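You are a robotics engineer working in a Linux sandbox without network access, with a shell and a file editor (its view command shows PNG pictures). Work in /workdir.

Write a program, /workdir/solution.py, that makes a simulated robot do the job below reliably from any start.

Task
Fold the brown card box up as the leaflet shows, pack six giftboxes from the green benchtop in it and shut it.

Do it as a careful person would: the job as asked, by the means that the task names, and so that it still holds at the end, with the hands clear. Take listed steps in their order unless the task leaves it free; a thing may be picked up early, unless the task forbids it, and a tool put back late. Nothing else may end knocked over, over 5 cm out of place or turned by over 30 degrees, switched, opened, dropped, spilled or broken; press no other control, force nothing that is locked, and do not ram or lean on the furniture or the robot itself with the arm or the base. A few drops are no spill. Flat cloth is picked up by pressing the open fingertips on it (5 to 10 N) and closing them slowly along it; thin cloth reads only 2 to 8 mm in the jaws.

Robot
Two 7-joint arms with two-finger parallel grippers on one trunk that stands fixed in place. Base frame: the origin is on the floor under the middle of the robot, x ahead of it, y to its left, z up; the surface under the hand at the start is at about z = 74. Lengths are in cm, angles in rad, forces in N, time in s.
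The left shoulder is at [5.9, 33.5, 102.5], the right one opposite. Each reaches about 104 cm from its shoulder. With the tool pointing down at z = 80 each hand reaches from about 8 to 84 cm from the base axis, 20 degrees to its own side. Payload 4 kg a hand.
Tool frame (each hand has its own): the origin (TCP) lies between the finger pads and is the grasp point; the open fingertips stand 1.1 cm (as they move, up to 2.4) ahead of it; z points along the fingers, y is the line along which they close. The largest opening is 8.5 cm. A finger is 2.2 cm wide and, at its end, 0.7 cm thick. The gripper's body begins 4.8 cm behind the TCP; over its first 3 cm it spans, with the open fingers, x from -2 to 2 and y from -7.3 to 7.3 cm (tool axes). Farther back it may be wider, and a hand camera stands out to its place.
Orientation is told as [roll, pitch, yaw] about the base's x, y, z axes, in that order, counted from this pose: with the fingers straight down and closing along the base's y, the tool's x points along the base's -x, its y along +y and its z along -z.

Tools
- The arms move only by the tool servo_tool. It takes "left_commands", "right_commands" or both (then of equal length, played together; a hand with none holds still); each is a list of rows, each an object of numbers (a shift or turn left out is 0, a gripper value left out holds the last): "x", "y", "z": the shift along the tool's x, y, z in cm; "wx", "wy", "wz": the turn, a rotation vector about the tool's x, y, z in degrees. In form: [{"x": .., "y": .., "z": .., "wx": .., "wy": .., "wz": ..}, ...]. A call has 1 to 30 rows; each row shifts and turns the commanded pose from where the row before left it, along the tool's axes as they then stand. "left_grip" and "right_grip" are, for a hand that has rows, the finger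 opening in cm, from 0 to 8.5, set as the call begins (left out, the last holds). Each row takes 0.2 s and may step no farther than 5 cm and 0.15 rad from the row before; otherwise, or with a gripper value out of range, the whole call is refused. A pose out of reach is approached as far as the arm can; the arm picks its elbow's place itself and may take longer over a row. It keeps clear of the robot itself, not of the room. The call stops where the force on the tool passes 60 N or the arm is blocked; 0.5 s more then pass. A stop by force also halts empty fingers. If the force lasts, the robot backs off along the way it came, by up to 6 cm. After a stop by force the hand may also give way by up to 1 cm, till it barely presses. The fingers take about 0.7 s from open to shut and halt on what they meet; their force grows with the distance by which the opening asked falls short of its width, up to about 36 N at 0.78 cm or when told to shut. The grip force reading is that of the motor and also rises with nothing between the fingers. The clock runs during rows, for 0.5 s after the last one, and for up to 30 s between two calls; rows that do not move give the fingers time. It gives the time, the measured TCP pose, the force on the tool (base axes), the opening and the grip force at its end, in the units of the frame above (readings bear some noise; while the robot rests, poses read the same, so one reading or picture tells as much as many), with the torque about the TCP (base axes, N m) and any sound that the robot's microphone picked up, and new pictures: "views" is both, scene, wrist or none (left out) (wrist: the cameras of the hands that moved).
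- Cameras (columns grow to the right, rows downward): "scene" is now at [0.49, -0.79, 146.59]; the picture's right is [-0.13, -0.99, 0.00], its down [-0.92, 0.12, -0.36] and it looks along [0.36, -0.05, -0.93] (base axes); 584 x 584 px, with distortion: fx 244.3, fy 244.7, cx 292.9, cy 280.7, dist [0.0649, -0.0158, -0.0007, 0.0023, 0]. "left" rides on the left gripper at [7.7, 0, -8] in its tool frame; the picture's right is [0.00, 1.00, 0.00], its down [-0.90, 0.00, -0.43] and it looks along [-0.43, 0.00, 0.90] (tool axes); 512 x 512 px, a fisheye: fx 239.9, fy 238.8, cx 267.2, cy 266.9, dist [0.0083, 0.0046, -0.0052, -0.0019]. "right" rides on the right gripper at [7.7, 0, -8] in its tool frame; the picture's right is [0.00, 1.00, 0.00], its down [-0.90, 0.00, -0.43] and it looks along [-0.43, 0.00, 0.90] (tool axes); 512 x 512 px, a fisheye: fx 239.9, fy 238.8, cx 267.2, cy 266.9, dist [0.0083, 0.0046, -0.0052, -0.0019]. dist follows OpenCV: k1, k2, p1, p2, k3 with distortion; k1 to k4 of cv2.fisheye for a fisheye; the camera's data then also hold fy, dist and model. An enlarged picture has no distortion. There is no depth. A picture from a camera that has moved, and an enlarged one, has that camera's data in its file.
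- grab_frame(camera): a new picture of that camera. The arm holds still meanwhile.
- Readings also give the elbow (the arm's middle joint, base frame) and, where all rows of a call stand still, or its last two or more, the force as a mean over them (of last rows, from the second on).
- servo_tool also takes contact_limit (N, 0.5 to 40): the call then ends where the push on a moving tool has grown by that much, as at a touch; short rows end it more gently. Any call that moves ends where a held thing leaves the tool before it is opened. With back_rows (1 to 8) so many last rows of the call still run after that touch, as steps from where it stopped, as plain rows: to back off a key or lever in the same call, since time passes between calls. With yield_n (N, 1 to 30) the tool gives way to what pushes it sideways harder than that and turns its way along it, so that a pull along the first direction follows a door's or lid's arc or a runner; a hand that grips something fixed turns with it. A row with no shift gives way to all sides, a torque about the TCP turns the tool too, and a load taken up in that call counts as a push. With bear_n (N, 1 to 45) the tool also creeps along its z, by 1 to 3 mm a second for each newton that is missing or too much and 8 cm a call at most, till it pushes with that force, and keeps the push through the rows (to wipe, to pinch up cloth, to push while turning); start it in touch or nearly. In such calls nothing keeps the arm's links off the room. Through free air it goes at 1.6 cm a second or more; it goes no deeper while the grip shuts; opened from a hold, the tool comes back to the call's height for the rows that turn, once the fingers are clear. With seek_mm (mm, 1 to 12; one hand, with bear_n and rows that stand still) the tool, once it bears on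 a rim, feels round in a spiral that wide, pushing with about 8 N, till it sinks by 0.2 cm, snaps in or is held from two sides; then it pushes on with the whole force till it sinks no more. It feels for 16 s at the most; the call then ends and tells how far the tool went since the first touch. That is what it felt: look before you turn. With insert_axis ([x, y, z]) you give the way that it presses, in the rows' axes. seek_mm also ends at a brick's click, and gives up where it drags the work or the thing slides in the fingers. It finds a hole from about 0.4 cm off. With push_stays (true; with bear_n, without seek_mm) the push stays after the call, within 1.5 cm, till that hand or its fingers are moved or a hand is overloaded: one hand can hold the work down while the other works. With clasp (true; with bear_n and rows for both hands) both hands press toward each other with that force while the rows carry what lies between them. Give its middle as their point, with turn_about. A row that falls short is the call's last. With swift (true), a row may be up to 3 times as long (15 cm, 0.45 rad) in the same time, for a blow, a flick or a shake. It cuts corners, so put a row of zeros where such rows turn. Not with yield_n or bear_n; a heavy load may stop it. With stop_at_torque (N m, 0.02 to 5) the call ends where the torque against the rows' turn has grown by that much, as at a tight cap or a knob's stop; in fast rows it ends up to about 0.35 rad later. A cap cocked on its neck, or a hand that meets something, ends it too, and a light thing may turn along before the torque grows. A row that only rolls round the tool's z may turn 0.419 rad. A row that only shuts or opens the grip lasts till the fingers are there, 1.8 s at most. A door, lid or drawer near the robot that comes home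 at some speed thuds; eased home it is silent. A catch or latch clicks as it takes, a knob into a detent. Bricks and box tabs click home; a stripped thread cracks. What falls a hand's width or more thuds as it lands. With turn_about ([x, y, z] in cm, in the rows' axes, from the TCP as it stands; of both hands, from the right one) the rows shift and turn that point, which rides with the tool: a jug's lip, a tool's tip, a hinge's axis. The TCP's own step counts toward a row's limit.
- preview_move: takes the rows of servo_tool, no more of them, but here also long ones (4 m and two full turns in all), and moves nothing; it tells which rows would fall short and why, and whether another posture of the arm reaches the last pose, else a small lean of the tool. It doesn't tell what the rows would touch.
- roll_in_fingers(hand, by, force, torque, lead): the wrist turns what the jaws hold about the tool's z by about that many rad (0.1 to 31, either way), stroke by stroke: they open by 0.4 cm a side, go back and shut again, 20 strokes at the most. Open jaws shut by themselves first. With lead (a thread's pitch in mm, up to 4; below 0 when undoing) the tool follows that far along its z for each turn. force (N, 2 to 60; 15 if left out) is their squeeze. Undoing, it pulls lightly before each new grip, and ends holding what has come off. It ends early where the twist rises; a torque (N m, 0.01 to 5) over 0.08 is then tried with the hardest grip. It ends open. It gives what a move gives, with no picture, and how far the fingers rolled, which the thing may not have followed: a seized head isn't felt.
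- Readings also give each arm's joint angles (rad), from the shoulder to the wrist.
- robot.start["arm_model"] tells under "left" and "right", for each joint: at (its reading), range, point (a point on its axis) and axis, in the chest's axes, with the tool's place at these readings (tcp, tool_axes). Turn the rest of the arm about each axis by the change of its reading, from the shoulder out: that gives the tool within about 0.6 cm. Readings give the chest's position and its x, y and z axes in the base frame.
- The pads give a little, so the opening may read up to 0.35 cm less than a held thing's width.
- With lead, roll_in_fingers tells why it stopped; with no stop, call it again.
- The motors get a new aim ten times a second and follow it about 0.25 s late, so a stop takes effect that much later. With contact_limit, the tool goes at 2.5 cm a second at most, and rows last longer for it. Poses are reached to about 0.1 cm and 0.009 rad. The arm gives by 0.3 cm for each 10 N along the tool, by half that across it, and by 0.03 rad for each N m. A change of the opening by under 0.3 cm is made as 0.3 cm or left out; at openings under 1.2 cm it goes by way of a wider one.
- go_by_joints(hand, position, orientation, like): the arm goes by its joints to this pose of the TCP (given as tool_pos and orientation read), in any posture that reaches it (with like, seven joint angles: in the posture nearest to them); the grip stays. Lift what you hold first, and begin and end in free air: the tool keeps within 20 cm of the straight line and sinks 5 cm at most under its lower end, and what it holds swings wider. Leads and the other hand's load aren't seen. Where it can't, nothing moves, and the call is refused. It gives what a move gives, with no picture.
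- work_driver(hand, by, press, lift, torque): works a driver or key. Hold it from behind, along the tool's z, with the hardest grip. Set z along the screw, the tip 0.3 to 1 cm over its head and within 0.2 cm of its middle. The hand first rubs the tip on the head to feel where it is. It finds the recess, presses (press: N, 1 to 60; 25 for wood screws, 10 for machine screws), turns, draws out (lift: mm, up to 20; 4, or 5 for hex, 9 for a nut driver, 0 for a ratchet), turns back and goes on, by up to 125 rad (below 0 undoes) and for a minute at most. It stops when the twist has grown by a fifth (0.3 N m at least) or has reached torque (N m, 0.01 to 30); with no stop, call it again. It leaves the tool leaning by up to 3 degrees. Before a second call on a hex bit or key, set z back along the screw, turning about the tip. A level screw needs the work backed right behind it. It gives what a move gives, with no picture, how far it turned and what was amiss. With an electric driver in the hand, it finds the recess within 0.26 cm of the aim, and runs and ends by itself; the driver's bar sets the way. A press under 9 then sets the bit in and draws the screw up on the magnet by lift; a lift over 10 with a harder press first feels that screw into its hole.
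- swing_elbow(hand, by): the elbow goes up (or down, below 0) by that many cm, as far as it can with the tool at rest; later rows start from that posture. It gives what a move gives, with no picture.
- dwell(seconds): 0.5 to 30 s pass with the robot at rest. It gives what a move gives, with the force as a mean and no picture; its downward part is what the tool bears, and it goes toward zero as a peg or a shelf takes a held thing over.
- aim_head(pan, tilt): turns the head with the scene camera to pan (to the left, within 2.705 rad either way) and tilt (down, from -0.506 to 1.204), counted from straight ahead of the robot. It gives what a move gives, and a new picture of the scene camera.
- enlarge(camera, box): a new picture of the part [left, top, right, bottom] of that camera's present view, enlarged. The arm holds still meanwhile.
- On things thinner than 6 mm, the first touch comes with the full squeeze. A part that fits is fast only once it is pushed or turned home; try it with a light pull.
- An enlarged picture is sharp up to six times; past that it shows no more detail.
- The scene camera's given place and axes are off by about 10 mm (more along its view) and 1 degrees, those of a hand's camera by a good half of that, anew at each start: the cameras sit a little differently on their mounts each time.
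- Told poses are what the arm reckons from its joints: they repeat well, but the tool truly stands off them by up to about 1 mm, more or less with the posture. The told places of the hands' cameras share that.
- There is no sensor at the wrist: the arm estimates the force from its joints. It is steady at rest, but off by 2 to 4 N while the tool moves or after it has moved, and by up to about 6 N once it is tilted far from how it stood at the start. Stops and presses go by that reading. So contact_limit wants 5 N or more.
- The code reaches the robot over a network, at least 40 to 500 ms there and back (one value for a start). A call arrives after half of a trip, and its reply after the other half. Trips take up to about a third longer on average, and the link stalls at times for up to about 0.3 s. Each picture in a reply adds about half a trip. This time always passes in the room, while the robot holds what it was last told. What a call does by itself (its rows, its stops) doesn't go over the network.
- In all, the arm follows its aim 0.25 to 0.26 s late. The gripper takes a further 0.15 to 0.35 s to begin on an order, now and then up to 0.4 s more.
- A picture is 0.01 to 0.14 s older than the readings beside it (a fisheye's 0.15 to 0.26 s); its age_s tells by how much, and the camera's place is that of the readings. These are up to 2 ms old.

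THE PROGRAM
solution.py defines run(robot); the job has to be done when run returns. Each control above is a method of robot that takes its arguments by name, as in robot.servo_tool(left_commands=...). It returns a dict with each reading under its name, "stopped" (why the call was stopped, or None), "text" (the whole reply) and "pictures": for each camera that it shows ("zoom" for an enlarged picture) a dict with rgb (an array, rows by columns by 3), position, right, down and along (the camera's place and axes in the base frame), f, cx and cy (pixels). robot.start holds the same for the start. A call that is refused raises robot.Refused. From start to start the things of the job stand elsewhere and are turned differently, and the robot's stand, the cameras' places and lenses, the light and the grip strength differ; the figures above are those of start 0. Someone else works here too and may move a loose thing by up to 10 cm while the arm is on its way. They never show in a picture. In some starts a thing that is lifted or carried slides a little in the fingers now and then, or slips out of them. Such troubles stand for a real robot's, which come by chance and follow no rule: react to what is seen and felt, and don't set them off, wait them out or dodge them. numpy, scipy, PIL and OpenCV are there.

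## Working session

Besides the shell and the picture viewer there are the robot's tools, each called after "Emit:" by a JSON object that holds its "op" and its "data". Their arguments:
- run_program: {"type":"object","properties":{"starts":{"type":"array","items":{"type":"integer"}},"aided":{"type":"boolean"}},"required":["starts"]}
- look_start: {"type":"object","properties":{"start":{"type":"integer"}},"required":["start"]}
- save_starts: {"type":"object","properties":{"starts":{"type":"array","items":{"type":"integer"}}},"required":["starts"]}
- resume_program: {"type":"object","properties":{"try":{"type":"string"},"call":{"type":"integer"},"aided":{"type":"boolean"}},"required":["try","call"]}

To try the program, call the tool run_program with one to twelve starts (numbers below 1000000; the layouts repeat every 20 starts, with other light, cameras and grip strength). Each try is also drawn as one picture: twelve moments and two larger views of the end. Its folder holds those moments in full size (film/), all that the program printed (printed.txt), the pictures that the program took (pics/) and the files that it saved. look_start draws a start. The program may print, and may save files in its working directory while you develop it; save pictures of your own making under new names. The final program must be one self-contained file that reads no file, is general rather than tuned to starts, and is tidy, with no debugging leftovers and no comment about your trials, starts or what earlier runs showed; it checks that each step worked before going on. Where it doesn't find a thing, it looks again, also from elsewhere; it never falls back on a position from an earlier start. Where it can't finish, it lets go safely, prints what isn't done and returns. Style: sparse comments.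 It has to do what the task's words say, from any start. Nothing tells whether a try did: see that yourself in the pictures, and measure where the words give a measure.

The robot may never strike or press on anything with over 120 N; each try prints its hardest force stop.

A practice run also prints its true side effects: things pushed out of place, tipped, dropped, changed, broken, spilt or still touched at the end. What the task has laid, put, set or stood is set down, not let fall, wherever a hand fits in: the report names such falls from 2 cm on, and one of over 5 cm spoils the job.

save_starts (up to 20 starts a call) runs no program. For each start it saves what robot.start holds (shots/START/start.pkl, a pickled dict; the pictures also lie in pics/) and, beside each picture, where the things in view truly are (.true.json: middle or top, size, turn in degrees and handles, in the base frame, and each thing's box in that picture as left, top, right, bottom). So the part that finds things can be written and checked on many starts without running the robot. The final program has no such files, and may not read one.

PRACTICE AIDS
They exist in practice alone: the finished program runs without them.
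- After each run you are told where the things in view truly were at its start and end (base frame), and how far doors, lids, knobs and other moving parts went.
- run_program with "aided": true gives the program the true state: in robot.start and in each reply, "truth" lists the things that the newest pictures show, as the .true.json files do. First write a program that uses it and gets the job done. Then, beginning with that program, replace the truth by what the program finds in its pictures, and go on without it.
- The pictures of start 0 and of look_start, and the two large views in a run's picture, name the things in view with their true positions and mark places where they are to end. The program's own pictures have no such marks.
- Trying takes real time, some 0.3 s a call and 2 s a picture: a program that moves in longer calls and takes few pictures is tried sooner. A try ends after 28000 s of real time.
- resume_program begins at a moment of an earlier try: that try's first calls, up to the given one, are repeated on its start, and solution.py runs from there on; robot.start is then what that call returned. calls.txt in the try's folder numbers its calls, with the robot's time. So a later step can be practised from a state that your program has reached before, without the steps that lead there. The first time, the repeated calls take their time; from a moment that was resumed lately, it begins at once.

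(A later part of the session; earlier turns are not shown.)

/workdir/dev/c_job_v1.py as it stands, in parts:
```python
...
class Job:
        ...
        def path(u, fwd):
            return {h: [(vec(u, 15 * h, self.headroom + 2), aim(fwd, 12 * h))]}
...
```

```bash
cd /workdir && sed -n 1045,1317p solution.py; ls runs/074_start205/pics | grep png | tr '\n' ' '; head -5 runs/074_start205/calls.txt
```

```text
    # Packing

    def inside(self, gift):
        return in_tray(self.box, position(gift))

    def others(self, gift):
        return [g for g in self.eyes.gifts if apart(g, gift) > 2]

    def obstacles(self, gift):
        slabs = box_slabs(self.box) + [s for g in self.others(gift) for s in gift_slabs(g)]
        return self.local(np.vstack([s.reshape(-1, 3) for s in slabs]))

    def plan_grasp(self, gift):
        """The room that the best grasp has, its hand, the slot to go to, and what picks the hand's turn and pitch."""
        u, v, yaw = self.place(gift)
        h, points = 1 if v > 0 else -1, self.obstacles(gift)
        points = points[points[:, 2] > 0.6]
        slot = max(SLOTS[::h], key=lambda s: min(self.clearance(FOOTPRINT + s, self.others(gift)), -0.3))

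        def paths(turn, pitch):
            R = rot(Z, turn) @ aim(pitch)
            return {h: [((u, v, z), R) for z in (0.6, 5, 9)] + [((slot[0], v, 5), R), ((*slot, 0.8), aim(pitch))]}

        def free(turn, pitch):
            return min(0.5, *(hand_room(vec(*tip), R, GIFT + 1.1, points) for tip, R in paths(turn, pitch)[h][:4]))

        least = ramp(gift['x'], [45, 70], [-50, -15])  # the wrist's roll ends here
        turns = sorted((t for t in yaw % 90 + vec(-180, -90, 0, 90) if least < (t + self.box['yaw']) * h < 150), key=abs)
        rooms = {(turn, pitch): free(turn, pitch) for pitch in (0, -12, 12, -22, 22) for turn in turns}
        room = max(rooms.values())
        return room, h, slot, partial(self.arms.choose, [o for o in rooms if rooms[o] > room - 0.25], paths)

    def drag(self, h, gift):
        """Draw a giftbox by its top to where it has more room; one that stands or leans comes to lie flat."""
        arms, points, (u, v, yaw) = self.arms, self.obstacles(gift), self.place(gift)

        def room(shift):
            same_side = in_tray(self.box, position(gift) + arms.axes @ shift) == self.inside(gift)
            return same_side, np.linalg.norm((points - shift)[:, :2] - (u, v), axis=1).min()

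        if gift['pitch']:
            shifts = [way * vec(*cs(yaw), 0) for way in (3, -3)]
        else:
            shifts = [far * vec(*cs(a), 0) for far in (1, 2, 3) for a in range(0, 360, 30)]
        shift, rim = max(shifts, key=room), self.local(gift_slabs(gift)[0].reshape(-1, 3))
        top = rim[rim[:, 2] > rim[:, 2].max() - 0.8].mean(0)
        R = aim(0, h * (25 if abs(v) > 14 and u > 4 else 12 if abs(v) < 6 else 0))
        arms.move(h, [((*top[:2], self.headroom()), R), (top + 2 * Z, R), (top + 2 * Z, R)], grip=0)
        with suppress(Blocked):
            arms.move(h, [((*top[:2], 1.2), R)], step=0.2, contact_limit=5)
        self.eyes.forget(gift)
        if self.inside(gift):
            self.hold_rim(-h)
        tip = arms.pose(h)[0] - 0.2 * Z
        arms.move(h, [(tip, R), (tip + shift, R), (tip + shift, R)], step=0.3)
        arms.move(h, [(tip + shift + 4 * Z, R)], step=1)

    def pack_one(self, gift):
        arms, eyes = self.arms, self.eyes
        room, h, slot, pick = self.plan_grasp(gift)
        if room < 0 or gift['pitch']:
            return self.drag(h, gift)
        turn, pitch = pick()
        (u, v, yaw), held = self.place(gift), aim(pitch)
        R, depth = rot(Z, turn) @ held, 0.5 + 1.1 * abs(cs(pitch)[1])
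        arms.move(h, [((u, v, self.headroom()), R)] + [((u, v, 7), R)] * 3, grip=GIFT + 1.1)
        self.glance()
        eyes.forget(gift)
        gift = min(eyes.find_gifts(eyes.shots), key=partial(apart, gift), default=None)
        if gift is None or gift['pitch'] or np.hypot(*np.subtract(self.place(gift)[:2], (u, v))) > 1.5:
            raise Blocked('the giftbox has moved')
        u, v, seen_yaw = self.place(gift)
        R, z = rot(Z, turn + (seen_yaw - yaw + 45) % 90 - 45) @ held, gift['z'] - self.box['z'] + depth
        arms.move(h, [((u, v, 4.5), R)])
        arms.move(h, [((u, v, z), R)], step=0.5, contact_limit=10)
        arms.move(h, [((u, v, z), R)] * 4, grip=GIFT - 0.3)
        if arms.width(h) < GIFT - 0.17:
            raise Blocked('missed the giftbox')
        eyes.forget(gift)
        try:
            self.carry(h, R, held, slot, depth)
        finally:
            if arms.width(h) > GIFT - 0.17:
                self.set_down(h, depth)

    def carry(self, h, R, held, slot, depth):
        """Take a giftbox round the lid's wing and just over the side, and line it up with its slot."""
        arms, z = self.arms, depth + RIM + 0.65
        u, v, _ = arms.pose(h)[0]
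        arms.move(h, [((u, v, z), R)], step=1.2, carrying=True)
        arms.move(h, [((slot[0], v, z), R)] + [((*slot, z), held)] * 3, step=3.5, carrying=True)
        self.eyes.grab()
        self.eyes.track()
        self.set_frame()
        tip, R = arms.pose(h)
        x, y, bottom = arms.origin + arms.axes @ (tip - depth * Z)
        guess = {'x': x, 'y': y, 'z': bottom, 'yaw': np.degrees(np.arctan2(*(arms.axes @ R)[:2, 1] * (-1, 1))), 'pitch': 0.0}
        gift, filled, _ = fit_gift([s for s in self.eyes.shots if s.hand == h], self.box, guess, z=0.2, pitch=4, yaw=1)
        slid = self.place(gift)[0] - tip[0] if filled > 0.4 else 0
        arms.move(h, [((slot[0] - slid, slot[1], z), held)], step=1.5, carrying=True)

    def set_down(self, h, depth):
        tip, R = self.arms.pose(h, True)
        with suppress(Blocked):
            self.arms.move(h, [((*tip[:2], depth), R)], step=0.4, carrying=True, contact_limit=8)
        tip = self.arms.pose(h)[0] + 0.1 * Z
        self.arms.move(h, [(tip, R)] * 3 + [(tip + 6 * Z, R)], grip=GIFT + 0.6, step=1.5)

    def astray(self):
        """The giftboxes yet to be moved; first those in the tray that are in the way of the lid or of another."""
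        def needs_moving(gift):
            rim = self.local(gift_slabs(gift)[0].reshape(-1, 3))
            slots = sum(self.clearance(FOOTPRINT + slot, [gift]) < -0.3 for slot in SLOTS)
            return (np.abs(rim - (0.7, 0, 0)) > (5.9, 9.1, 2.5)).any() or slots > 1 and not all(map(self.inside, gifts))

        gifts = self.eyes.gifts
        return sorted(filter(needs_moving, gifts),
                      key=lambda g: (not self.inside(g), -self.plan_grasp(g)[0], abs(self.place(g)[0] - 3)))

    def pack(self):
        eyes, turns = self.eyes, 0
        for _ in range(5 * GIFTS):
            for u, v in ((-6, 22), (2, 13), (16, 22)):
                if len(eyes.gifts) < GIFTS:
                    eyes.find_gifts(self.view(u, v, self.headroom() + 2, 0, 5, 70))
                    eyes.slipped |= len(eyes.gifts) < GIFTS
            gifts = self.astray()
            if not gifts:
                break
            try:
                self.pack_one(gifts[turns // 3 % len(gifts)])
            except Blocked:
                eyes.slipped = True
                self.retreat()
            self.look(6)
            turns = turns + 1 if len(self.astray()) >= len(gifts) else 0
        packed = sum(map(self.inside, eyes.gifts))
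        if packed < GIFTS:
            raise GiveUp(f'only {packed} giftboxes are in the box')

    # Shutting

    def clamp(self, h, rise, gap=0.0):
        """The open hand with one pad behind the back wall and the other fingertip on the lid."""
        turn = rot(Y, rise + 6.5)
        return vec(BASE_U + HALF + gap, -3 * h, 3.1) + turn @ vec(-4.25, 0, 0.19), turn @ aim(0, 10 * h, 90 * h)

    def shut_reach(self, h, fwd=20):
        return {h: [(vec(23.5, h, 8.3), aim(0, 25 * h)), (vec(20, 0, 12), aim(0, 18 * h)), self.clamp(h, 20, 3)],
                -h: [(vec(-7.8, -1.5 * h, 4), aim(fwd, -12 * h)), (vec(-11, -3 * h, 11), aim(12, -20 * h))]}

    def tuck_flap(self, h, fwd):
        arms, holding, tucking, clamp = self.arms, aim(fwd, -12 * h), aim(12, -20 * h), partial(self.clamp, h)
        lid = self.box['lid']
        slope = min(self.box['back wall'] + lid, 140)

        def behind(a):
            back, R = min(a - lid, 90), aim(ramp(a, [60, 100], [0, -5]), 25 * h)
            c, s = cs(max(a, 90) - 90)
            return self.flap_crease(back, a - back) + 1.8 * vec(s, 0, -c) + HALF * vec(c, 0, s) + vec(1.1, h, 0), R

        def on_crease(rise):
            return self.flap_crease(90, 90 - rise) + vec(0, -3 * h, 0.3), tucking

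        def on_flap(rise, bend):
            c, s = cs(rise - bend)
            spot = ramp(bend, [70, 100], [2.2, 1.7]) * vec(-c, 0, s) + HALF * vec(s, 0, c)
            return self.flap_crease(90, 90 - rise) + spot + tucking[:, 0] * 1.1 - 3 * h * Y

        # One hand holds the tray by its front wall while the other swings the lid over.
        arms.move(-h, [((-7.7, -12 * h, self.headroom()), holding)] + [((-7.7, -1.5 * h, 7), holding)] * 3, grip=0)
        self.glance()
        arms.move(-h, [((-7.7, -1.5 * h, 4.8), holding)])
        arms.move(-h, [((-7.9, -1.5 * h, 3.1), holding)] * 2, step=0.2)
        self.holder = -h
        tip, R = behind(slope)
        arms.move(h, [(tip + vec(1.6, 5 * h, 10), R), (tip + vec(1.6, 0, 6), R), (tip + vec(1.6, 0, -0.3), R)], grip=0)
        arms.move(h, [behind(a) for a in np.linspace(slope, 152, 32)], step=1.2)

        # The first keeps the lid down while the other changes its hold.
        self.holder = None
        arms.move(-h, [((-7.9, -1.5 * h, 5), holding), ((-10.8, -3 * h, 6), tucking), ((-11, -3 * h, 12), tucking),
                       on_crease(36)], step=2)
        arms.move(-h, [on_crease(28), on_crease(20)], step=0.3)
        tip, R = behind(152)
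        over, turn = clamp(20, 3)
        arms.move(h, [(tip + vec(1, 0, 3), R), ((8, h, 14), R), (over + 6 * Z, turn)])
        arms.move(h, [(over + 5 * Z, turn)] * 3 + [clamp(20, 1.2)], grip=8.5, step=1.5)
        arms.move(h, [clamp(20), clamp(17)], step=0.3)

        # The flap is pushed in till it clears the front wall, and led down behind it.
        arms.move(-h, [(on_flap(17, bend), tucking) for bend in (-10, 20, 45)], step=0.8)
        give = vec(0, 0, 0)
        for rise, bend in ((17, 70), (17, 82), (17, 92), (17, 99), (17, 101), (14.5, 101), (12, 100), (10, 98)):
            tip = on_flap(rise, bend) + give
            arms.play({-h: [(tip, tucking)] * 2, h: [clamp(rise)] * 2}, step=0.3)
            give = tip - arms.pose(-h)[0] + X * (arms.pose(h)[0] - clamp(rise)[0])
        self.box.update({'back wall': 87, 'lid': 93, 'lid flap': 87})
        tip = arms.pose(-h)[0]
        arms.move(-h, [(tip + vec(-2.5, 0, 0.5), tucking), (tip + vec(-3, 0, 3), tucking)], step=0.3)

    def shut(self):
        arms, wide_open = self.arms, self.box['back wall'] + self.box['lid'] < 165
        if wide_open and self.box['lid'] > 25:
            self.fold_flap()  # a flap that has missed the front wall gets flattened
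            self.look(4, ['back wall', 'lid'])
        h, fwd = arms.choose([(h, fwd) for fwd in (20, 12, 6) for h in BOTH], self.shut_reach)
        clamp = partial(self.clamp, h)
        if wide_open:
            self.tuck_flap(h, fwd)
        else:
            tip, R = clamp(12, 1.2)
            arms.move(h, [(tip + 6 * Z, R)] * 3 + [(tip, R)], grip=8.5, step=2)
        arms.move(h, [clamp(rise) for rise in np.linspace(9, -2, 12)] + [clamp(-2)] * 2)
        tip, R = clamp(3, 1)
        arms.move(h, [clamp(3, 0.5), (tip + 6 * Z, R)], step=1)

    # The whole job

    def steps(self):
        """Each step's aim and action, from which u it is checked, the angles to be seen, and how it may spring back."""
        yield 'find the blank', self.survey, 8, {}
        for h in BOTH:
            yield f'fold the {NAME[h]} side up', partial(self.raise_side, h), 6, {NAME[h] + ' side': (79, 100)}
        for h in BOTH:
            ears = {NAME[h] + end: (76, 125) for end in (' front ear', ' back ear')}
            yield f'fold the {NAME[h]} ears in', partial(self.fold_ears, h), 6, ears
        yield 'fold the front wall up', self.lift_front, 4, {'front wall': (24, 100)}
        yield 'lock the inner wall', self.lock_front, 6, {'front wall': (80, 100)}, [
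            {'front wall': 51, 'wall top': 57, 'inner wall': angle} for angle in (54, 9)]
        yield 'fold the back wall', self.raise_back, 16, {'tilt': (25, 62), 'back wall': (25, 62)}
        for h in BOTH:
            yield f'fold the {NAME[h]} wing in', partial(self.raise_wing, h), 16, {NAME[h] + ' lid wing': (84, 115)}
        yield 'set the tray down', self.lower_tray, 12, {'tilt': (-9, 9), 'back wall': (20, 70)}
        yield 'fold the flap in', self.fold_flap, 20, {'back wall': (20, 70), 'lid flap': (48, 95)}
        yield 'pack the giftboxes', self.pack, 10, {'back wall': (20, 70)}
        yield 'shut the lid', self.shut, 4, {'back wall + lid': (175, 190)}, [{'back wall': 55, 'lid': 50, 'lid flap': 42}]

    def amiss(self, u, goal, sprung):
        """Which of the goal's angles is out of its range, if any."""
        self.look(u, [name for names in goal for name in names.split(' + ')], sprung)
        for names, (low, high) in goal.items():
            angle = sum(self.box[name] for name in names.split(' + '))
            if not low <= angle <= high:
                return f'{names} at {angle:.0f} degrees'

    def ensure(self, action, u, goal, sprung=()):
        for _ in range(TRIES):
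            try:
                action()
            except Blocked as error:
                trouble = error
                self.retreat()
                self.amiss(u, goal, sprung)
            else:
                trouble = self.amiss(u, goal, sprung) and self.amiss(u + (6 if u < 10 else -6), goal, sprung)
                if not trouble:
                    return
        raise GiveUp(trouble)


def run(robot):
    job = Job(robot)
    steps = list(job.steps())
    try:
        while steps:
            job.ensure(*steps[0][1:])
            del steps[0]
    except (Blocked, GiveUp, robot.Refused) as trouble:
        with suppress(Blocked, robot.Refused):
            job.retreat()
            job.park(BOTH, 8)
        print(f'Not done ({trouble}):', ', '.join(step[0] for step in steps))
000_left.png 000_right.png 000_scene.png 002_left.png 003_right.png 006_left.png 007_right.png 009_left.png 010_right.png 028_left.png 029_right.png 038_left.png 039_right.png 055_left.png 056_right.png 058_left.png 059_right.png 068_left.png 069_right.png 084_left.png 085_right.png 094_left.png 095_right.png 112_left.png 113_right.png 119_left.png 120_right.png 136_left.png 137_right.png 143_left.png 144_right.png 161_left.png 162_right.png 165_left.png 166_right.png 176_left.png 177_right.png 185_left.png 186_right.png 213_left.png 214_right.png 217_left.png 218_right.png 229_left.png 230_right.png 237_left.png 238_right.png 253_left.png 254_right.png 261_left.png 262_right.png 277_left.png 278_right.png 281_left.png 282_right.png 289_left.png 290_right.png 294_left.png 295_right.png 306_left.png 307_right.png 310_left.png 311_right.png 318_left.png 319_right.png 324_left.png 325_right.png 328_left.png 329_right.png 335_left.png 336_right.png 342_left.png 343_right.png 346_left.png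 347_right.png 353_left.png 354_right.png 359_left.png 360_right.png 363_left.png 364_right.png 371_left.png 372_right.png 377_left.png 378_right.png 381_left.png 382_right.png 388_left.png 389_right.png 395_left.png 396_right.png 399_left.png 400_right.png 406_left.png 407_right.png 412_left.png 413_right.png 415_left.png 416_right.png 419_left.png 420_right.png 446_left.png 447_right.png 1 4.2 s servo_tool
2 4.2 s grab_frame
3 4.4 s grab_frame
4 7.1 s servo_tool
5 7.2 s grab_frame
```

```bash
cd /workdir && cat > dev/contents.py <<'EOF'
import sys, glob, os
from PIL import Image, ImageDraw
run = sys.argv[1]
dirs = sorted(glob.glob(f'runs/{run}_start*'))
W = 400
cols = 4
rows = (len(dirs) + cols - 1) // cols
sheet = Image.new('RGB', (cols * W, rows * W))
for i, d in enumerate(dirs):
    lefts = sorted(glob.glob(d + '/pics/*_left.png'))
    f = lefts[int(sys.argv[2]) if len(sys.argv) > 2 else -3]
    im = Image.open(f).convert('RGB').resize((W, W))
    ImageDraw.Draw(im).text((4, 4), d[-8:] + ' ' + os.path.basename(f), fill=(255, 255, 0))
    sheet.paste(im, (i % cols * W, i // cols * W))
sheet.save('/tmp/contents.png')
EOF
python3 dev/contents.py 074 -4; cat src/x_show.py
```

```text
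def run(robot):
    r = robot.start
    for k in ('left', 'right'):
        print(k, r[k + '_tool_pos'], r[k + '_orientation'], r[k + '_force'], r[k + '_width'], r['stopped'])
    seen = {}
    for cam in ('left', 'right'):
        for t in robot.grab_frame(camera=cam).get('truth', []):
            if t['name'].startswith('brown'): seen[t['name'][15:]] = (t.get('centre'), t.get('now', t.get('yaw')), t.get('tilt'))
    print({k: v for k, v in seen.items() if k in ('', 'inside', 'lid', 'lid flap', 'back wall', 'wall top', 'left lid wing', 'right lid wing', 'front wall')})
    robot.enlarge(camera='scene', box=[240, 190, 370, 320])
```

View /tmp/contents.png

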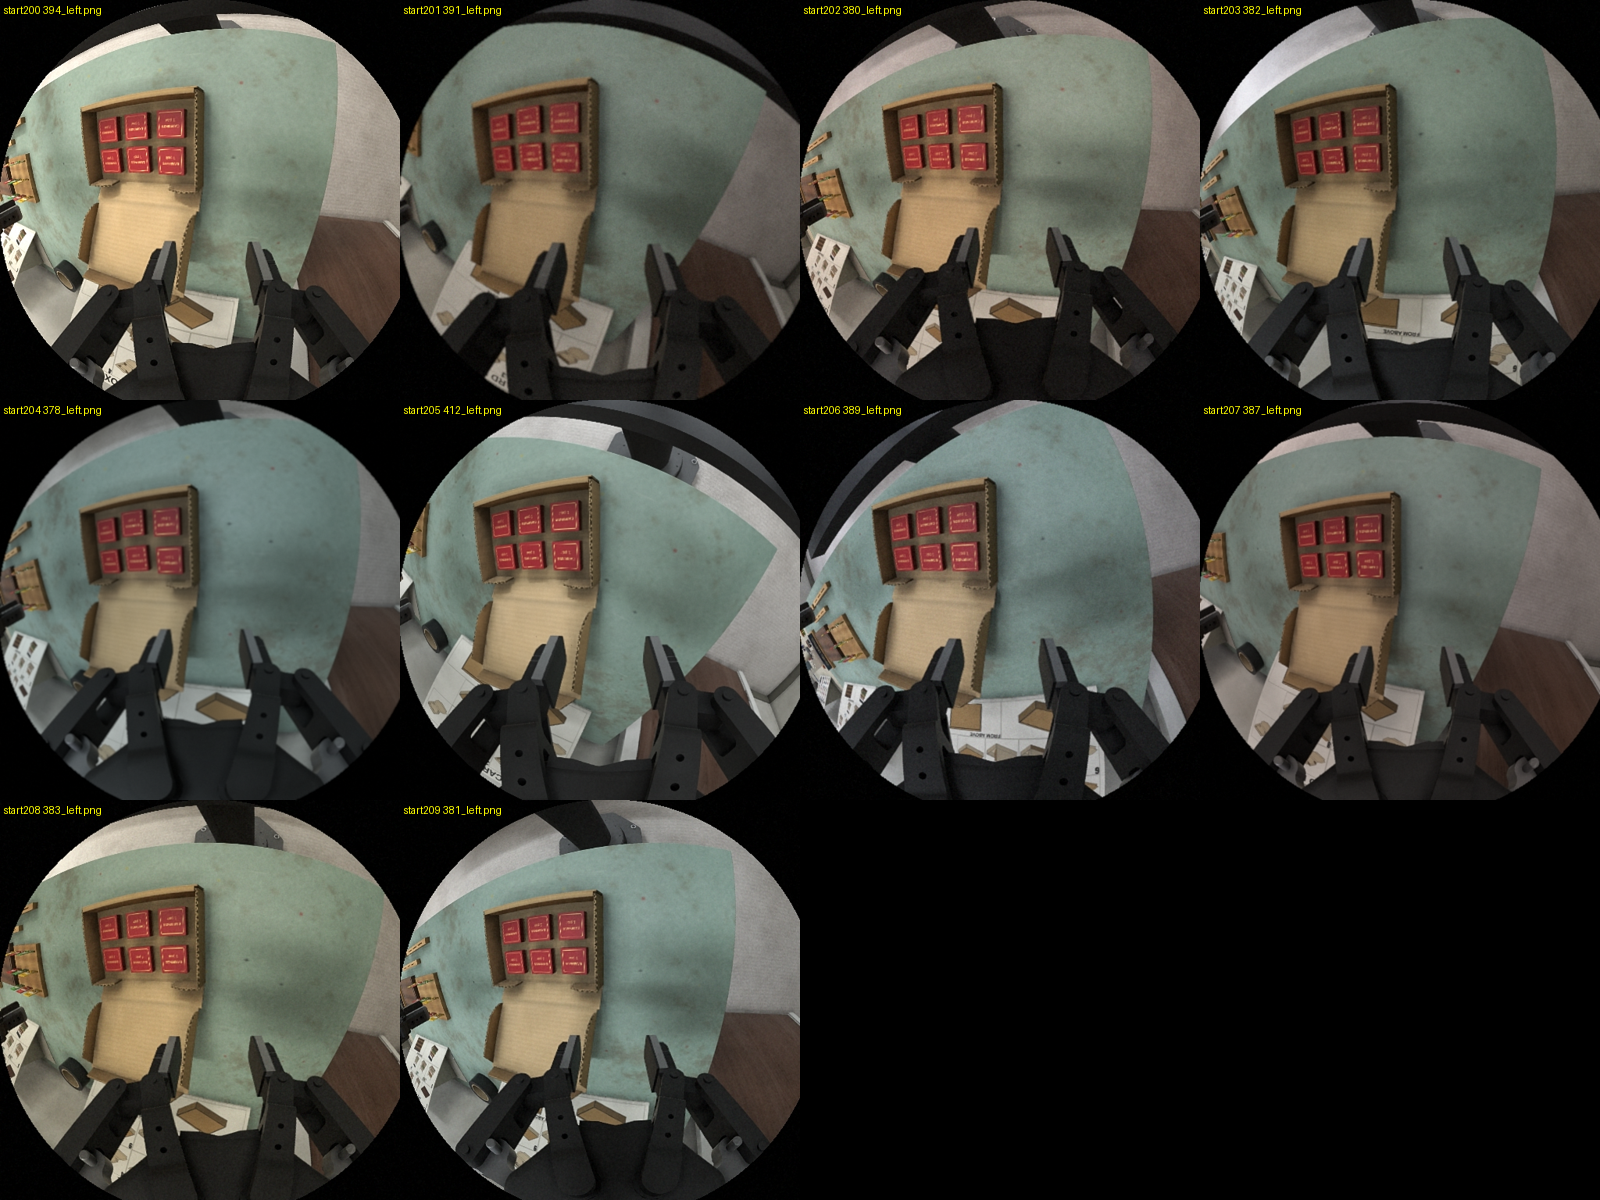

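```bash
cd /workdir && cat > dev/seq.py <<'EOF'
import sys, glob, os
from PIL import Image, ImageDraw
d, lo, hi, out = sys.argv[1], int(sys.argv[2]), int(sys.argv[3]), sys.argv[4]
fs = [f for f in sorted(glob.glob(d + '/pics/*.png')) if lo <= int(os.path.basename(f)[:3]) <= hi]
W, cols = 200, 10
sheet = Image.new('RGB', (cols * W, (len(fs) + cols - 1) // cols * W))
for i, f in enumerate(fs):
    im = Image.open(f).convert('RGB').resize((W, W), Image.LANCZOS)
    ImageDraw.Draw(im).text((2, 2), os.path.basename(f)[:-4], fill=(255, 255, 0))
    sheet.paste(im, (i % cols * W, i // cols * W))
sheet.save(out)
EOF
python3 dev/seq.py runs/074_start205 277 413 /tmp/s205.png; python3 dev/seq.py runs/074_start200 262 396 /tmp/s200.png
for s in 200 202 205; do echo $s; ls runs/074_start$s/pics | grep left.png | cut -c1-3 | awk '{printf "%d ", $1-p; p=$1}'; echo; done
```

```text
200
0 2 4 3 19 10 17 9 16 9 17 8 16 4 12 9 29 4 14 9 14 8 14 4 8 6 12 4 7 6 4 8 4 7 7 4 7 6 4 8 6 4 7 7 4 7 6 3 5 26 
202
0 2 4 3 19 9 18 9 17 8 17 8 16 4 12 9 29 4 11 9 14 8 14 4 8 5 12 5 7 6 4 8 6 4 7 7 4 7 6 4 8 6 4 7 7 3 4 26 
205
0 2 4 3 19 10 17 3 10 16 10 18 7 17 7 18 4 11 9 28 4 12 8 16 8 16 4 8 5 12 4 8 6 4 7 7 4 7 6 4 8 6 4 7 7 4 7 6 3 4 27 
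```

View /tmp/s205.png

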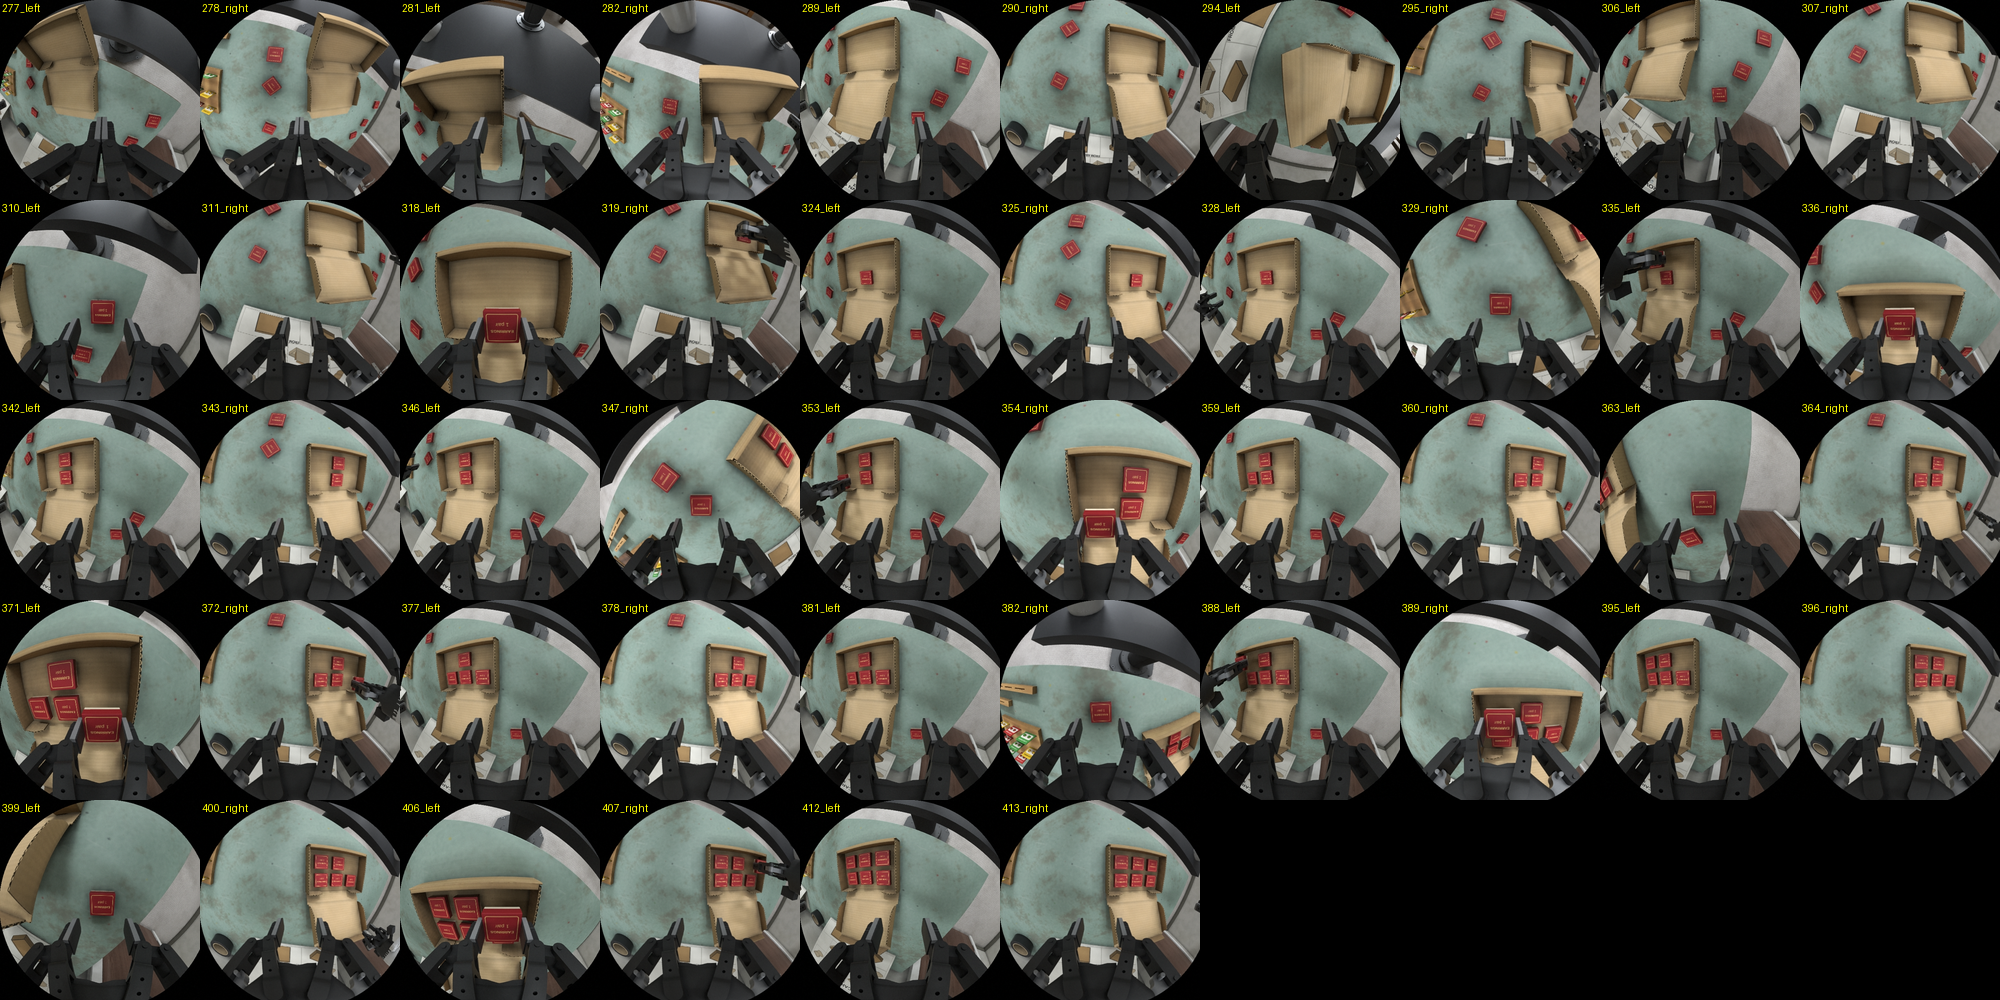

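View /tmp/s200.png

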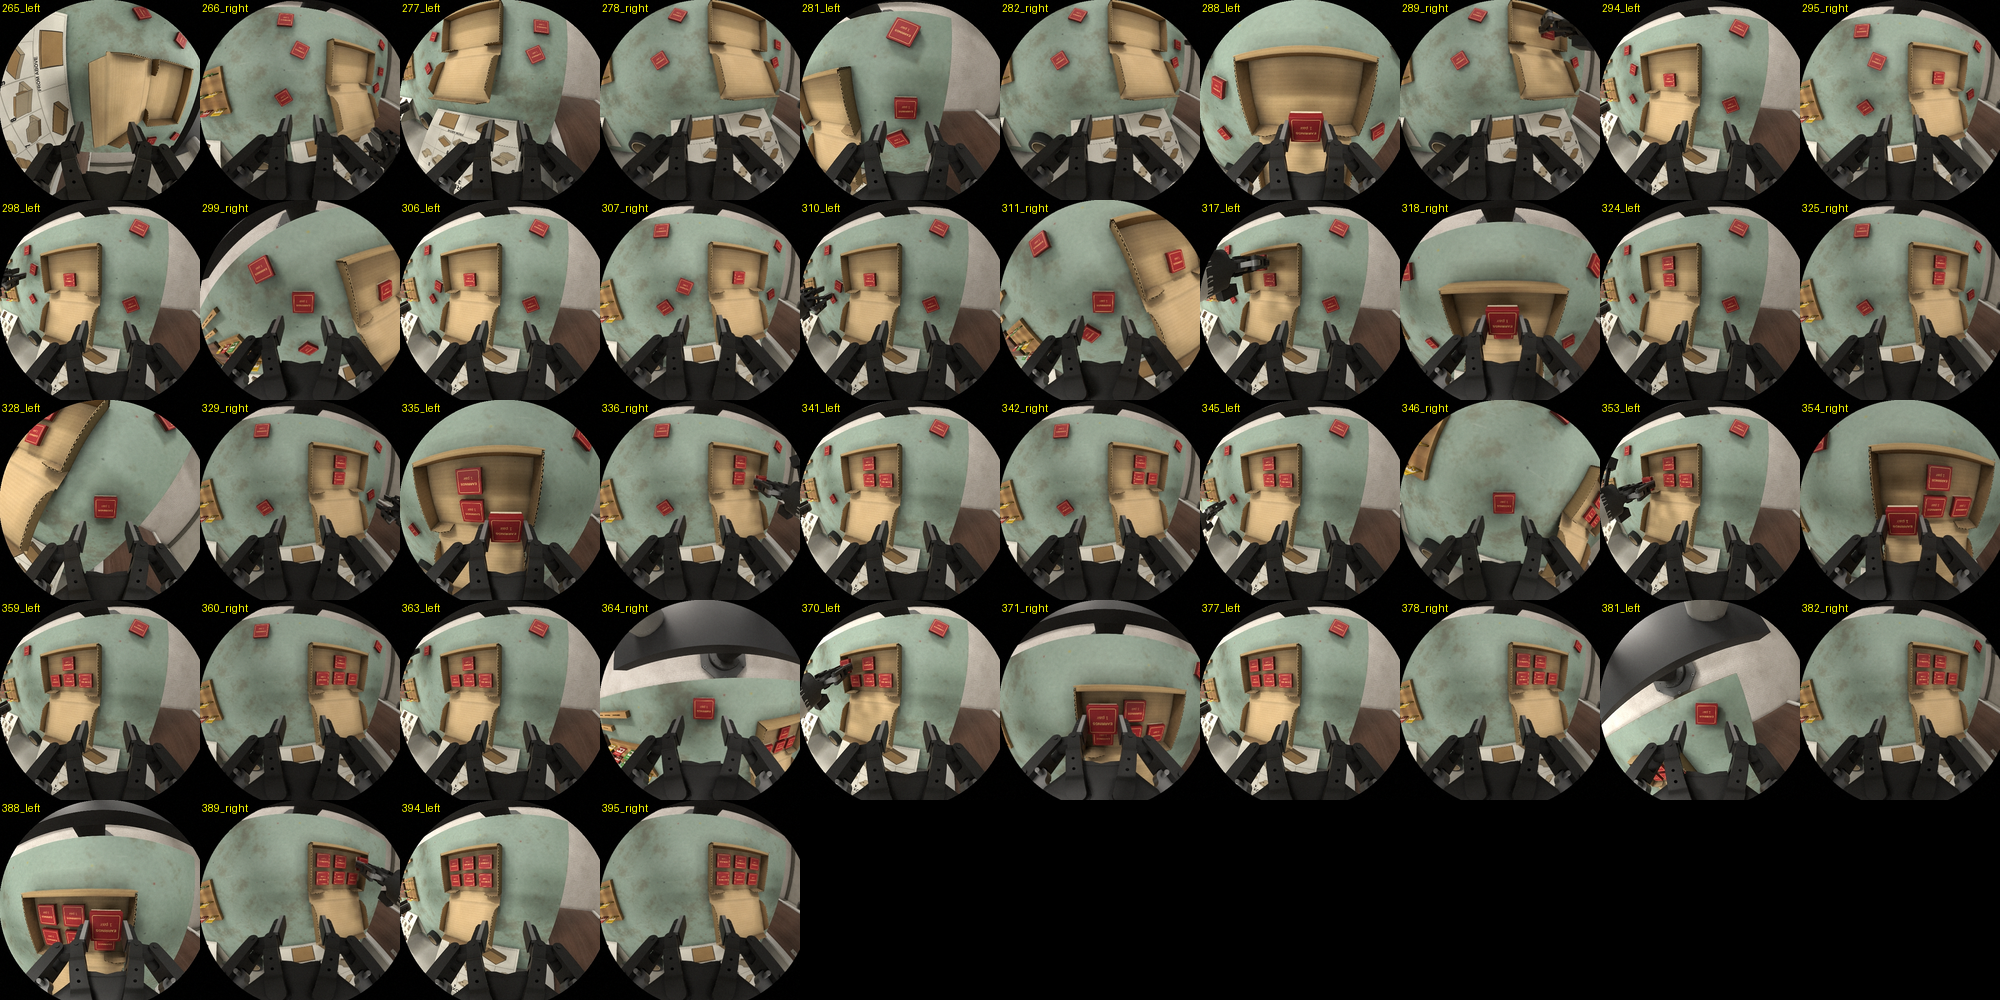

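```bash
cd /workdir && sed -i 's/W, cols = 200, 10/W, cols = (int(sys.argv[5]), int(sys.argv[6])) if len(sys.argv) > 5 else (200, 10)/' dev/seq.py && python3 dev/seq.py runs/074_start205 28 95 /tmp/s205.png 330 6; sed -n 25,95p runs/074_start205/calls.txt | awk '{printf "%s %s %s | ", $1,$2,substr($4,1,5)}'; echo; for s in 201 203 204 206 207 208 209; do echo $s; ls runs/074_start$s/pics | grep left.png | cut -c1-3 | awk '{printf "%d ", $1-p; p=$1}'; echo; done; sed -n 632,835p solution.py
```

```text
25 32.4 previ | 26 34.8 servo | 27 37.3 servo | 28 39.1 servo | 29 40.7 servo | 30 41.9 servo | 31 42.0 grab_ | 32 42.2 grab_ | 33 44.8 servo | 34 47.4 servo | 35 49.5 servo | 36 55.9 servo | 37 58.3 servo | 38 61.6 servo | 39 65.9 servo | 40 74.5 dwell | 41 77.7 servo | 42 80.8 servo | 43 80.9 grab_ | 44 81.1 grab_ | 45 83.2 servo | 46 83.3 grab_ | 47 83.5 grab_ | 48 84.1 previ | 49 86.5 servo | 50 89.0 servo | 51 90.8 servo | 52 92.4 servo | 53 93.6 servo | 54 93.7 grab_ | 55 93.9 grab_ | 56 96.5 servo | 57 99.1 servo | 58 101.3 servo | 59 107.8 servo | 60 110.0 servo | 61 113.4 servo | 62 117.6 servo | 63 126.2 dwell | 64 129.4 servo | 65 132.5 servo | 66 132.6 grab_ | 67 132.8 grab_ | 68 133.5 previ | 69 135.1 servo | 70 136.8 servo | 71 138.7 servo | 72 140.2 servo | 73 141.4 servo | 74 141.5 grab_ | 75 141.8 grab_ | 76 143.4 servo | 77 146.0 servo | 78 148.2 servo | 79 154.6 servo | 80 156.8 servo | 81 160.2 servo | 82 164.3 servo | 83 172.9 dwell | 84 176.1 servo | 85 179.3 servo | 86 181.5 go_by | 87 183.9 servo | 88 184.0 grab_ | 89 184.2 grab_ | 90 186.4 servo | 91 188.2 servo | 92 190.0 servo | 93 191.4 servo | 94 192.6 servo | 95 192.7 grab_ | 
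201
0 2 4 3 20 10 20 10 19 8 17 7 19 4 12 9 29 5 11 8 14 8 16 4 9 5 12 4 7 7 4 7 6 4 8 6 4 8 6 4 7 6 5 7 6 3 4 27 
203
0 2 4 3 19 10 17 9 16 8 18 8 16 4 15 8 29 4 11 9 14 8 14 4 8 5 12 5 7 6 4 8 6 4 7 7 4 7 6 4 8 6 4 7 7 3 4 26 
204
0 2 4 3 19 10 17 10 17 8 17 8 16 4 15 8 28 4 11 9 14 8 14 4 8 5 13 4 7 6 5 9 4 7 7 4 7 6 5 7 6 4 8 6 3 4 27 
206
0 5 4 3 19 9 20 9 19 8 19 8 15 5 11 9 27 4 12 8 16 8 16 4 8 6 12 4 7 6 4 8 6 4 7 7 4 7 6 4 8 6 4 7 6 4 4 26 
207
0 2 4 3 19 9 18 9 17 8 17 8 16 4 15 12 31 4 11 9 13 9 13 5 8 5 12 4 8 6 4 8 6 4 7 7 4 7 6 4 8 6 4 7 6 3 5 26 
208
0 2 4 3 20 10 17 10 16 9 17 8 16 4 12 9 29 4 12 8 14 8 14 4 9 5 12 4 7 7 4 7 7 4 7 6 4 8 6 4 8 6 4 7 7 3 4 26 
209
0 5 4 4 18 10 17 9 16 9 16 8 16 4 12 8 29 4 11 9 14 8 14 4 8 5 13 4 7 6 4 8 6 4 7 7 4 7 6 4 8 6 4 7 7 3 4 26 
    # Looking and holding

    def set_frame(self):
        self.arms.origin = vec(self.box['x'], self.box['y'], self.box['z'])
        self.arms.axes = rot(Z, self.box['yaw'])

    def local(self, points):
        return (points - self.arms.origin) @ self.arms.axes

    def place(self, gift):
        u, v, _ = self.local(position(gift))
        return u, v, gift['yaw'] - self.box['yaw']

    def clearance(self, spots, gifts):
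        """Room between spots (u, v) and these giftboxes."""
        room = 9.0
        for u, v, yaw in map(self.place, gifts):
            out = np.abs((np.asarray(spots) - (u, v)) @ rot(Z, yaw)[:2, :2]) - GIFT / 2
            room = min(room, out.max(1).min())
        return room

    def headroom(self):
        return max(10, max(s[..., 2].max() for s in box_slabs(self.box)) - self.box['z'] + 1.5)

    def park(self, hands, u, higher=0):
        z = self.headroom()

        def perch(h, u, fwd):
            return {h: [(vec(u, 15 * h, z + 2 + higher), aim(fwd, 12 * h))]}

        options = [(u - nearer, fwd) for nearer in (0, 4, 8) for fwd in (0, 10)]
        best = {h: self.arms.rank([(h, *option) for option in options], perch)[0] for h in hands}
        self.arms.play({h: [self.arms.lifted(h, z)] + 3 * perch(*best[h])[h] for h in hands})
        self.arms.resync(hands)

    def look(self, u, free=(), sprung=()):
        self.holder = None
        for h in BOTH:
            with suppress(Blocked):
                self.arms.untwist(h)
        for higher in (0, 10, 20):
            with suppress(Blocked):
                self.park(BOTH, u, higher)
            shots = self.eyes.grab()
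            if self.eyes.track(free, higher > 0, sprung):
                self.set_frame()
                return self.eyes.find_gifts(shots)
        raise GiveUp('the box is not to be seen')

    def glance(self):
        """Make sure, from where the hands are, that the box is still in its place."""
        before = dict(self.box)
        self.eyes.grab()
        found = self.eyes.track()
        self.set_frame()
        if not found or apart(self.box, before, 0.2) > 1.5:
            raise Blocked('the box has moved')

    def hold(self, h, u, v, fwd=0, newtons=34, height=CARD):
        R, z = aim(fwd, 20 * h), self.headroom()
        self.arms.move(h, [self.arms.lifted(h, z), ((u, v, z), R)], grip=0)
        self.holder = h
        self.arms.press(h, (u, v, height), R, newtons)
        self.glance()

    def on_rim(self, h, fwd=0):
        return vec(-6.8, 7.5 * h, RIM + HALF), aim(fwd, 20 * h)

    def hold_rim(self, h):
        fwd, = self.arms.choose([(0,), (-8,), (-15,)], lambda fwd: {h: [self.on_rim(h, fwd)]})
        u, v, height = self.on_rim(h)[0]
        self.hold(h, u, v, fwd, 28, height)

    def retreat(self):
        """Let go of the card and draw back, all but the hand that holds the box down."""
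        arms = self.arms
        for h in BOTH:
            tip, R = arms.pose(h)
            if tip[2] < self.headroom() and h != self.holder:
                grip = min(arms.width(h) + 1.5, 8.5) if arms.width(h) > arms.grip[h] + 0.1 else None
                with suppress(Blocked):
                    arms.move(h, [(tip, R)] * 4 + [(tip - 7 * R[:, 2], R)], grip=grip, step=1.5)

    def view(self, u, v, z, fwd, side, yaw):
        with suppress(Blocked):
            self.arms.play({h: [((u, v * h, z), aim(fwd, side * h, yaw * h))] * 3 for h in BOTH}, grip=0)
        return self.eyes.grab()

    def survey(self):
        """Measure the blank, the bench's height, and how the cameras sit on the hands."""
        arms, eyes = self.arms, self.eyes
        for h in BOTH:
            arms.untwist(h)
        if self.home is None and not eyes.track(wide=True):
            self.view(0, 18, 30, 0, 0, 0)
            if not eyes.track(wide=True):
                raise Blocked('no blank in view')
        self.set_frame()
        self.home = arms.origin
        views = [self.view(10, 14, 13, 12, 25, 10), self.view(2, 13, 13, 0, 5, 70), self.view(8, 14, 16, 0, 12, 0)]
        if not (eyes.track() and eyes.calibrate(sum(views, []), z=1)):
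            raise Blocked('the views disagree')
        self.set_frame()
        heights = []
        for h in BOTH:
            R = aim(0, 15 * h)
            arms.move(h, [((1, 6 * h, 10), R)])
            heights.append(arms.press(h, (1, 6 * h, CARD), R, 12))
            self.park([h], 8)
        self.box['z'] += np.mean(heights) - 0.2
        eyes.calibrate(sum(views, []))
        self.set_frame()
        self.home = arms.origin
        for shots in views:
            eyes.find_gifts(shots)

    # Sides and wings

    def panel_paths(self, h, u, hinge, length, fwd):
        """Fingertip poses that lift a flat panel by its edge, and that bend it over."""
        root, out = vec(u, hinge * h, 0), Y * h
        lift = Z * 1.1 * abs(cs(fwd)[1])

        def flat(gap, z, lean=0):
            return root + out * (length + gap) + Z * z + lift, aim(fwd, lean * h)

        def under(a, r, lean, push=0.0, dz=0.0):
            (c, s), R = cs(a), aim(fwd, lean * h)
            v, z = r * c + HALF * s - 0.06 * push * c, HALF + r * s - HALF * c - 0.03 * push * s + dz
            return root + out * v + Z * z + lift + R[:, 1] * 0.6 * h, R

        def over(a):
            (c, s), R = cs(a), aim(fwd, ramp(a, [90, 150], [30, 10]) * h)
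            normal, spot = out * s - Z * c, root + Z * HALF + (length - 0.6) * (out * c + Z * s)
            return spot + normal * (HALF + stand_off(normal, R) - 0.3), R

        return flat, under, over

    def raise_panel(self, h, name, places, hinge, length, top):
        def paths(u, fwd):
            flat, under, over = self.panel_paths(h, u, hinge, length, fwd)
            return {h: [flat(2.3, 0), flat(1.5, 0, 20), under(45, length, 30), over(top)],
                    -h: [((u, -3.5 * h, 0), aim(fwd, -20 * h))]}

        def room(u):
            spots = [(u + du, (hinge + length + dv) * h) for du in (-1.2, 0, 1.2) for dv in (0, 1.2, 2.4, 3.6)]
            return min(self.clearance(spots, self.eyes.gifts), 0.5)

        arms, places = self.arms, sorted(places, key=room, reverse=True)
        u, fwd = arms.choose([(u, fwd) for fwd in (0, -10, 10) for u in places], paths)
        flat, under, over = self.panel_paths(h, u, hinge, length, fwd)
        self.hold(-h, u, -3.5 * h, fwd, 42)
        if self.box[name] < 15:
            # Coming down over the card and sliding out moves any giftbox that lies too close.
            arms.move(h, [flat(-1.2, self.headroom()), flat(-1.2, 2.5)], grip=0)
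            arms.move(h, [flat(-1.2, 0.75), flat(2.3, 0.75), flat(1.2, 0.75)], step=0.8)
            arms.move(h, [flat(1.05, -0.15), flat(-0.8, -0.15)], step=0.4)
            arms.move(h, [under(a, length - 0.1, ramp(a, [8, 30], [0, 20]), 21, ramp(a, [0, 20, 60], [-0.1, -0.15, -0.3]))
                          for a in np.linspace(2, 60, 29)])
            arms.move(h, [under(42, length + 0.1, 20), flat(1.55, 1.6, 20), flat(1.35, 0.38, 20)], step=0.7)
        else:
            arms.move(h, [flat(1.55, self.headroom(), 20), flat(1.55, 2.5, 20), flat(1.35, 0.38, 20)], grip=0, step=2)
        arms.move(h, [flat(0.25, 0.38, 20)] + [
            under(a, length - 0.6, ramp(a, [20, 45], [20, 30]), dz=ramp(a, [20, 60], [-0.45, -0.3]))
            for a in range(24, 61, 4)], step=0.4)
        # A crease springs back a long way, and less after it has been held.
        arms.move(h, [over(a) for a in np.linspace(70, top, 18)])
        arms.wait(8)
        tip, R = over(75)
        arms.move(h, [over(a) for a in np.linspace(top, 75, 12)] + [(tip + 1.5 * h * Y, R)])
        self.box[name] = 90

    def raise_side(self, h):
        self.raise_panel(h, NAME[h] + ' side', (0, 1.5, -1.5, 3, -3, 4.5, -4.5), BASE_V, 3.9, 153)
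        self.box.update({NAME[h] + ' front ear': -18, NAME[h] + ' back ear': -18})

    def raise_wing(self, h):
        self.raise_panel(h, NAME[h] + ' lid wing', (17.5, 19, 16, 20.5), WING_V, 3.0, 155)

    # Ears

    def fold_ear(self, h, end, top=160):
        def sweep(a, inward, z=0.65):
            c, s = cs(a)
            along, normal = vec(end * c, -h * s, 0), vec(end * s, h * c, 0)
            tip = vec(end * EAR_U, 10.2 * h, z) + 3.2 * along + (HALF + 1.1 * abs(s) + 1.3 * abs(c)) * normal
            return tip, aim(0, -h * max(inward, ramp(a, [90, 140], [0, 8])))

        arms = self.arms
        inward, = arms.choose([(0,), (8,), (14,)], lambda lean: {h: [sweep(a, lean) for a in (-24, 30, 90)]})
        entry, R = vec(5.5 * end, (12.5 + 3.5 * cs(inward)[1]) * h, 0.65), sweep(-24, inward)[1]
        arms.move(h, [arms.lifted(h, 6.5), (entry + 6 * Z, R), (entry + 2 * Z, R)], grip=0, step=2.5)
        arms.move(h, [(entry, R)] + [sweep(a, inward) for a in np.linspace(-24, top, 22)], step=0.8)
        arms.wait(5)
        arms.move(h, [sweep(a, inward) for a in np.linspace(top, 65, 12)[1:]] + [sweep(65, inward, 6.5)], step=1.5)

    def fold_ears(self, h):
        self.hold(-h, 0, -3.5 * h)
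        for end, name in ((1, ' back ear'), (-1, ' front ear')):
            if self.box[NAME[h] + name] < 80:
                self.fold_ear(h, end)
                self.box[NAME[h] + name] = 90

    # Tilting the box by its sides, so that the bench bends a crease
```

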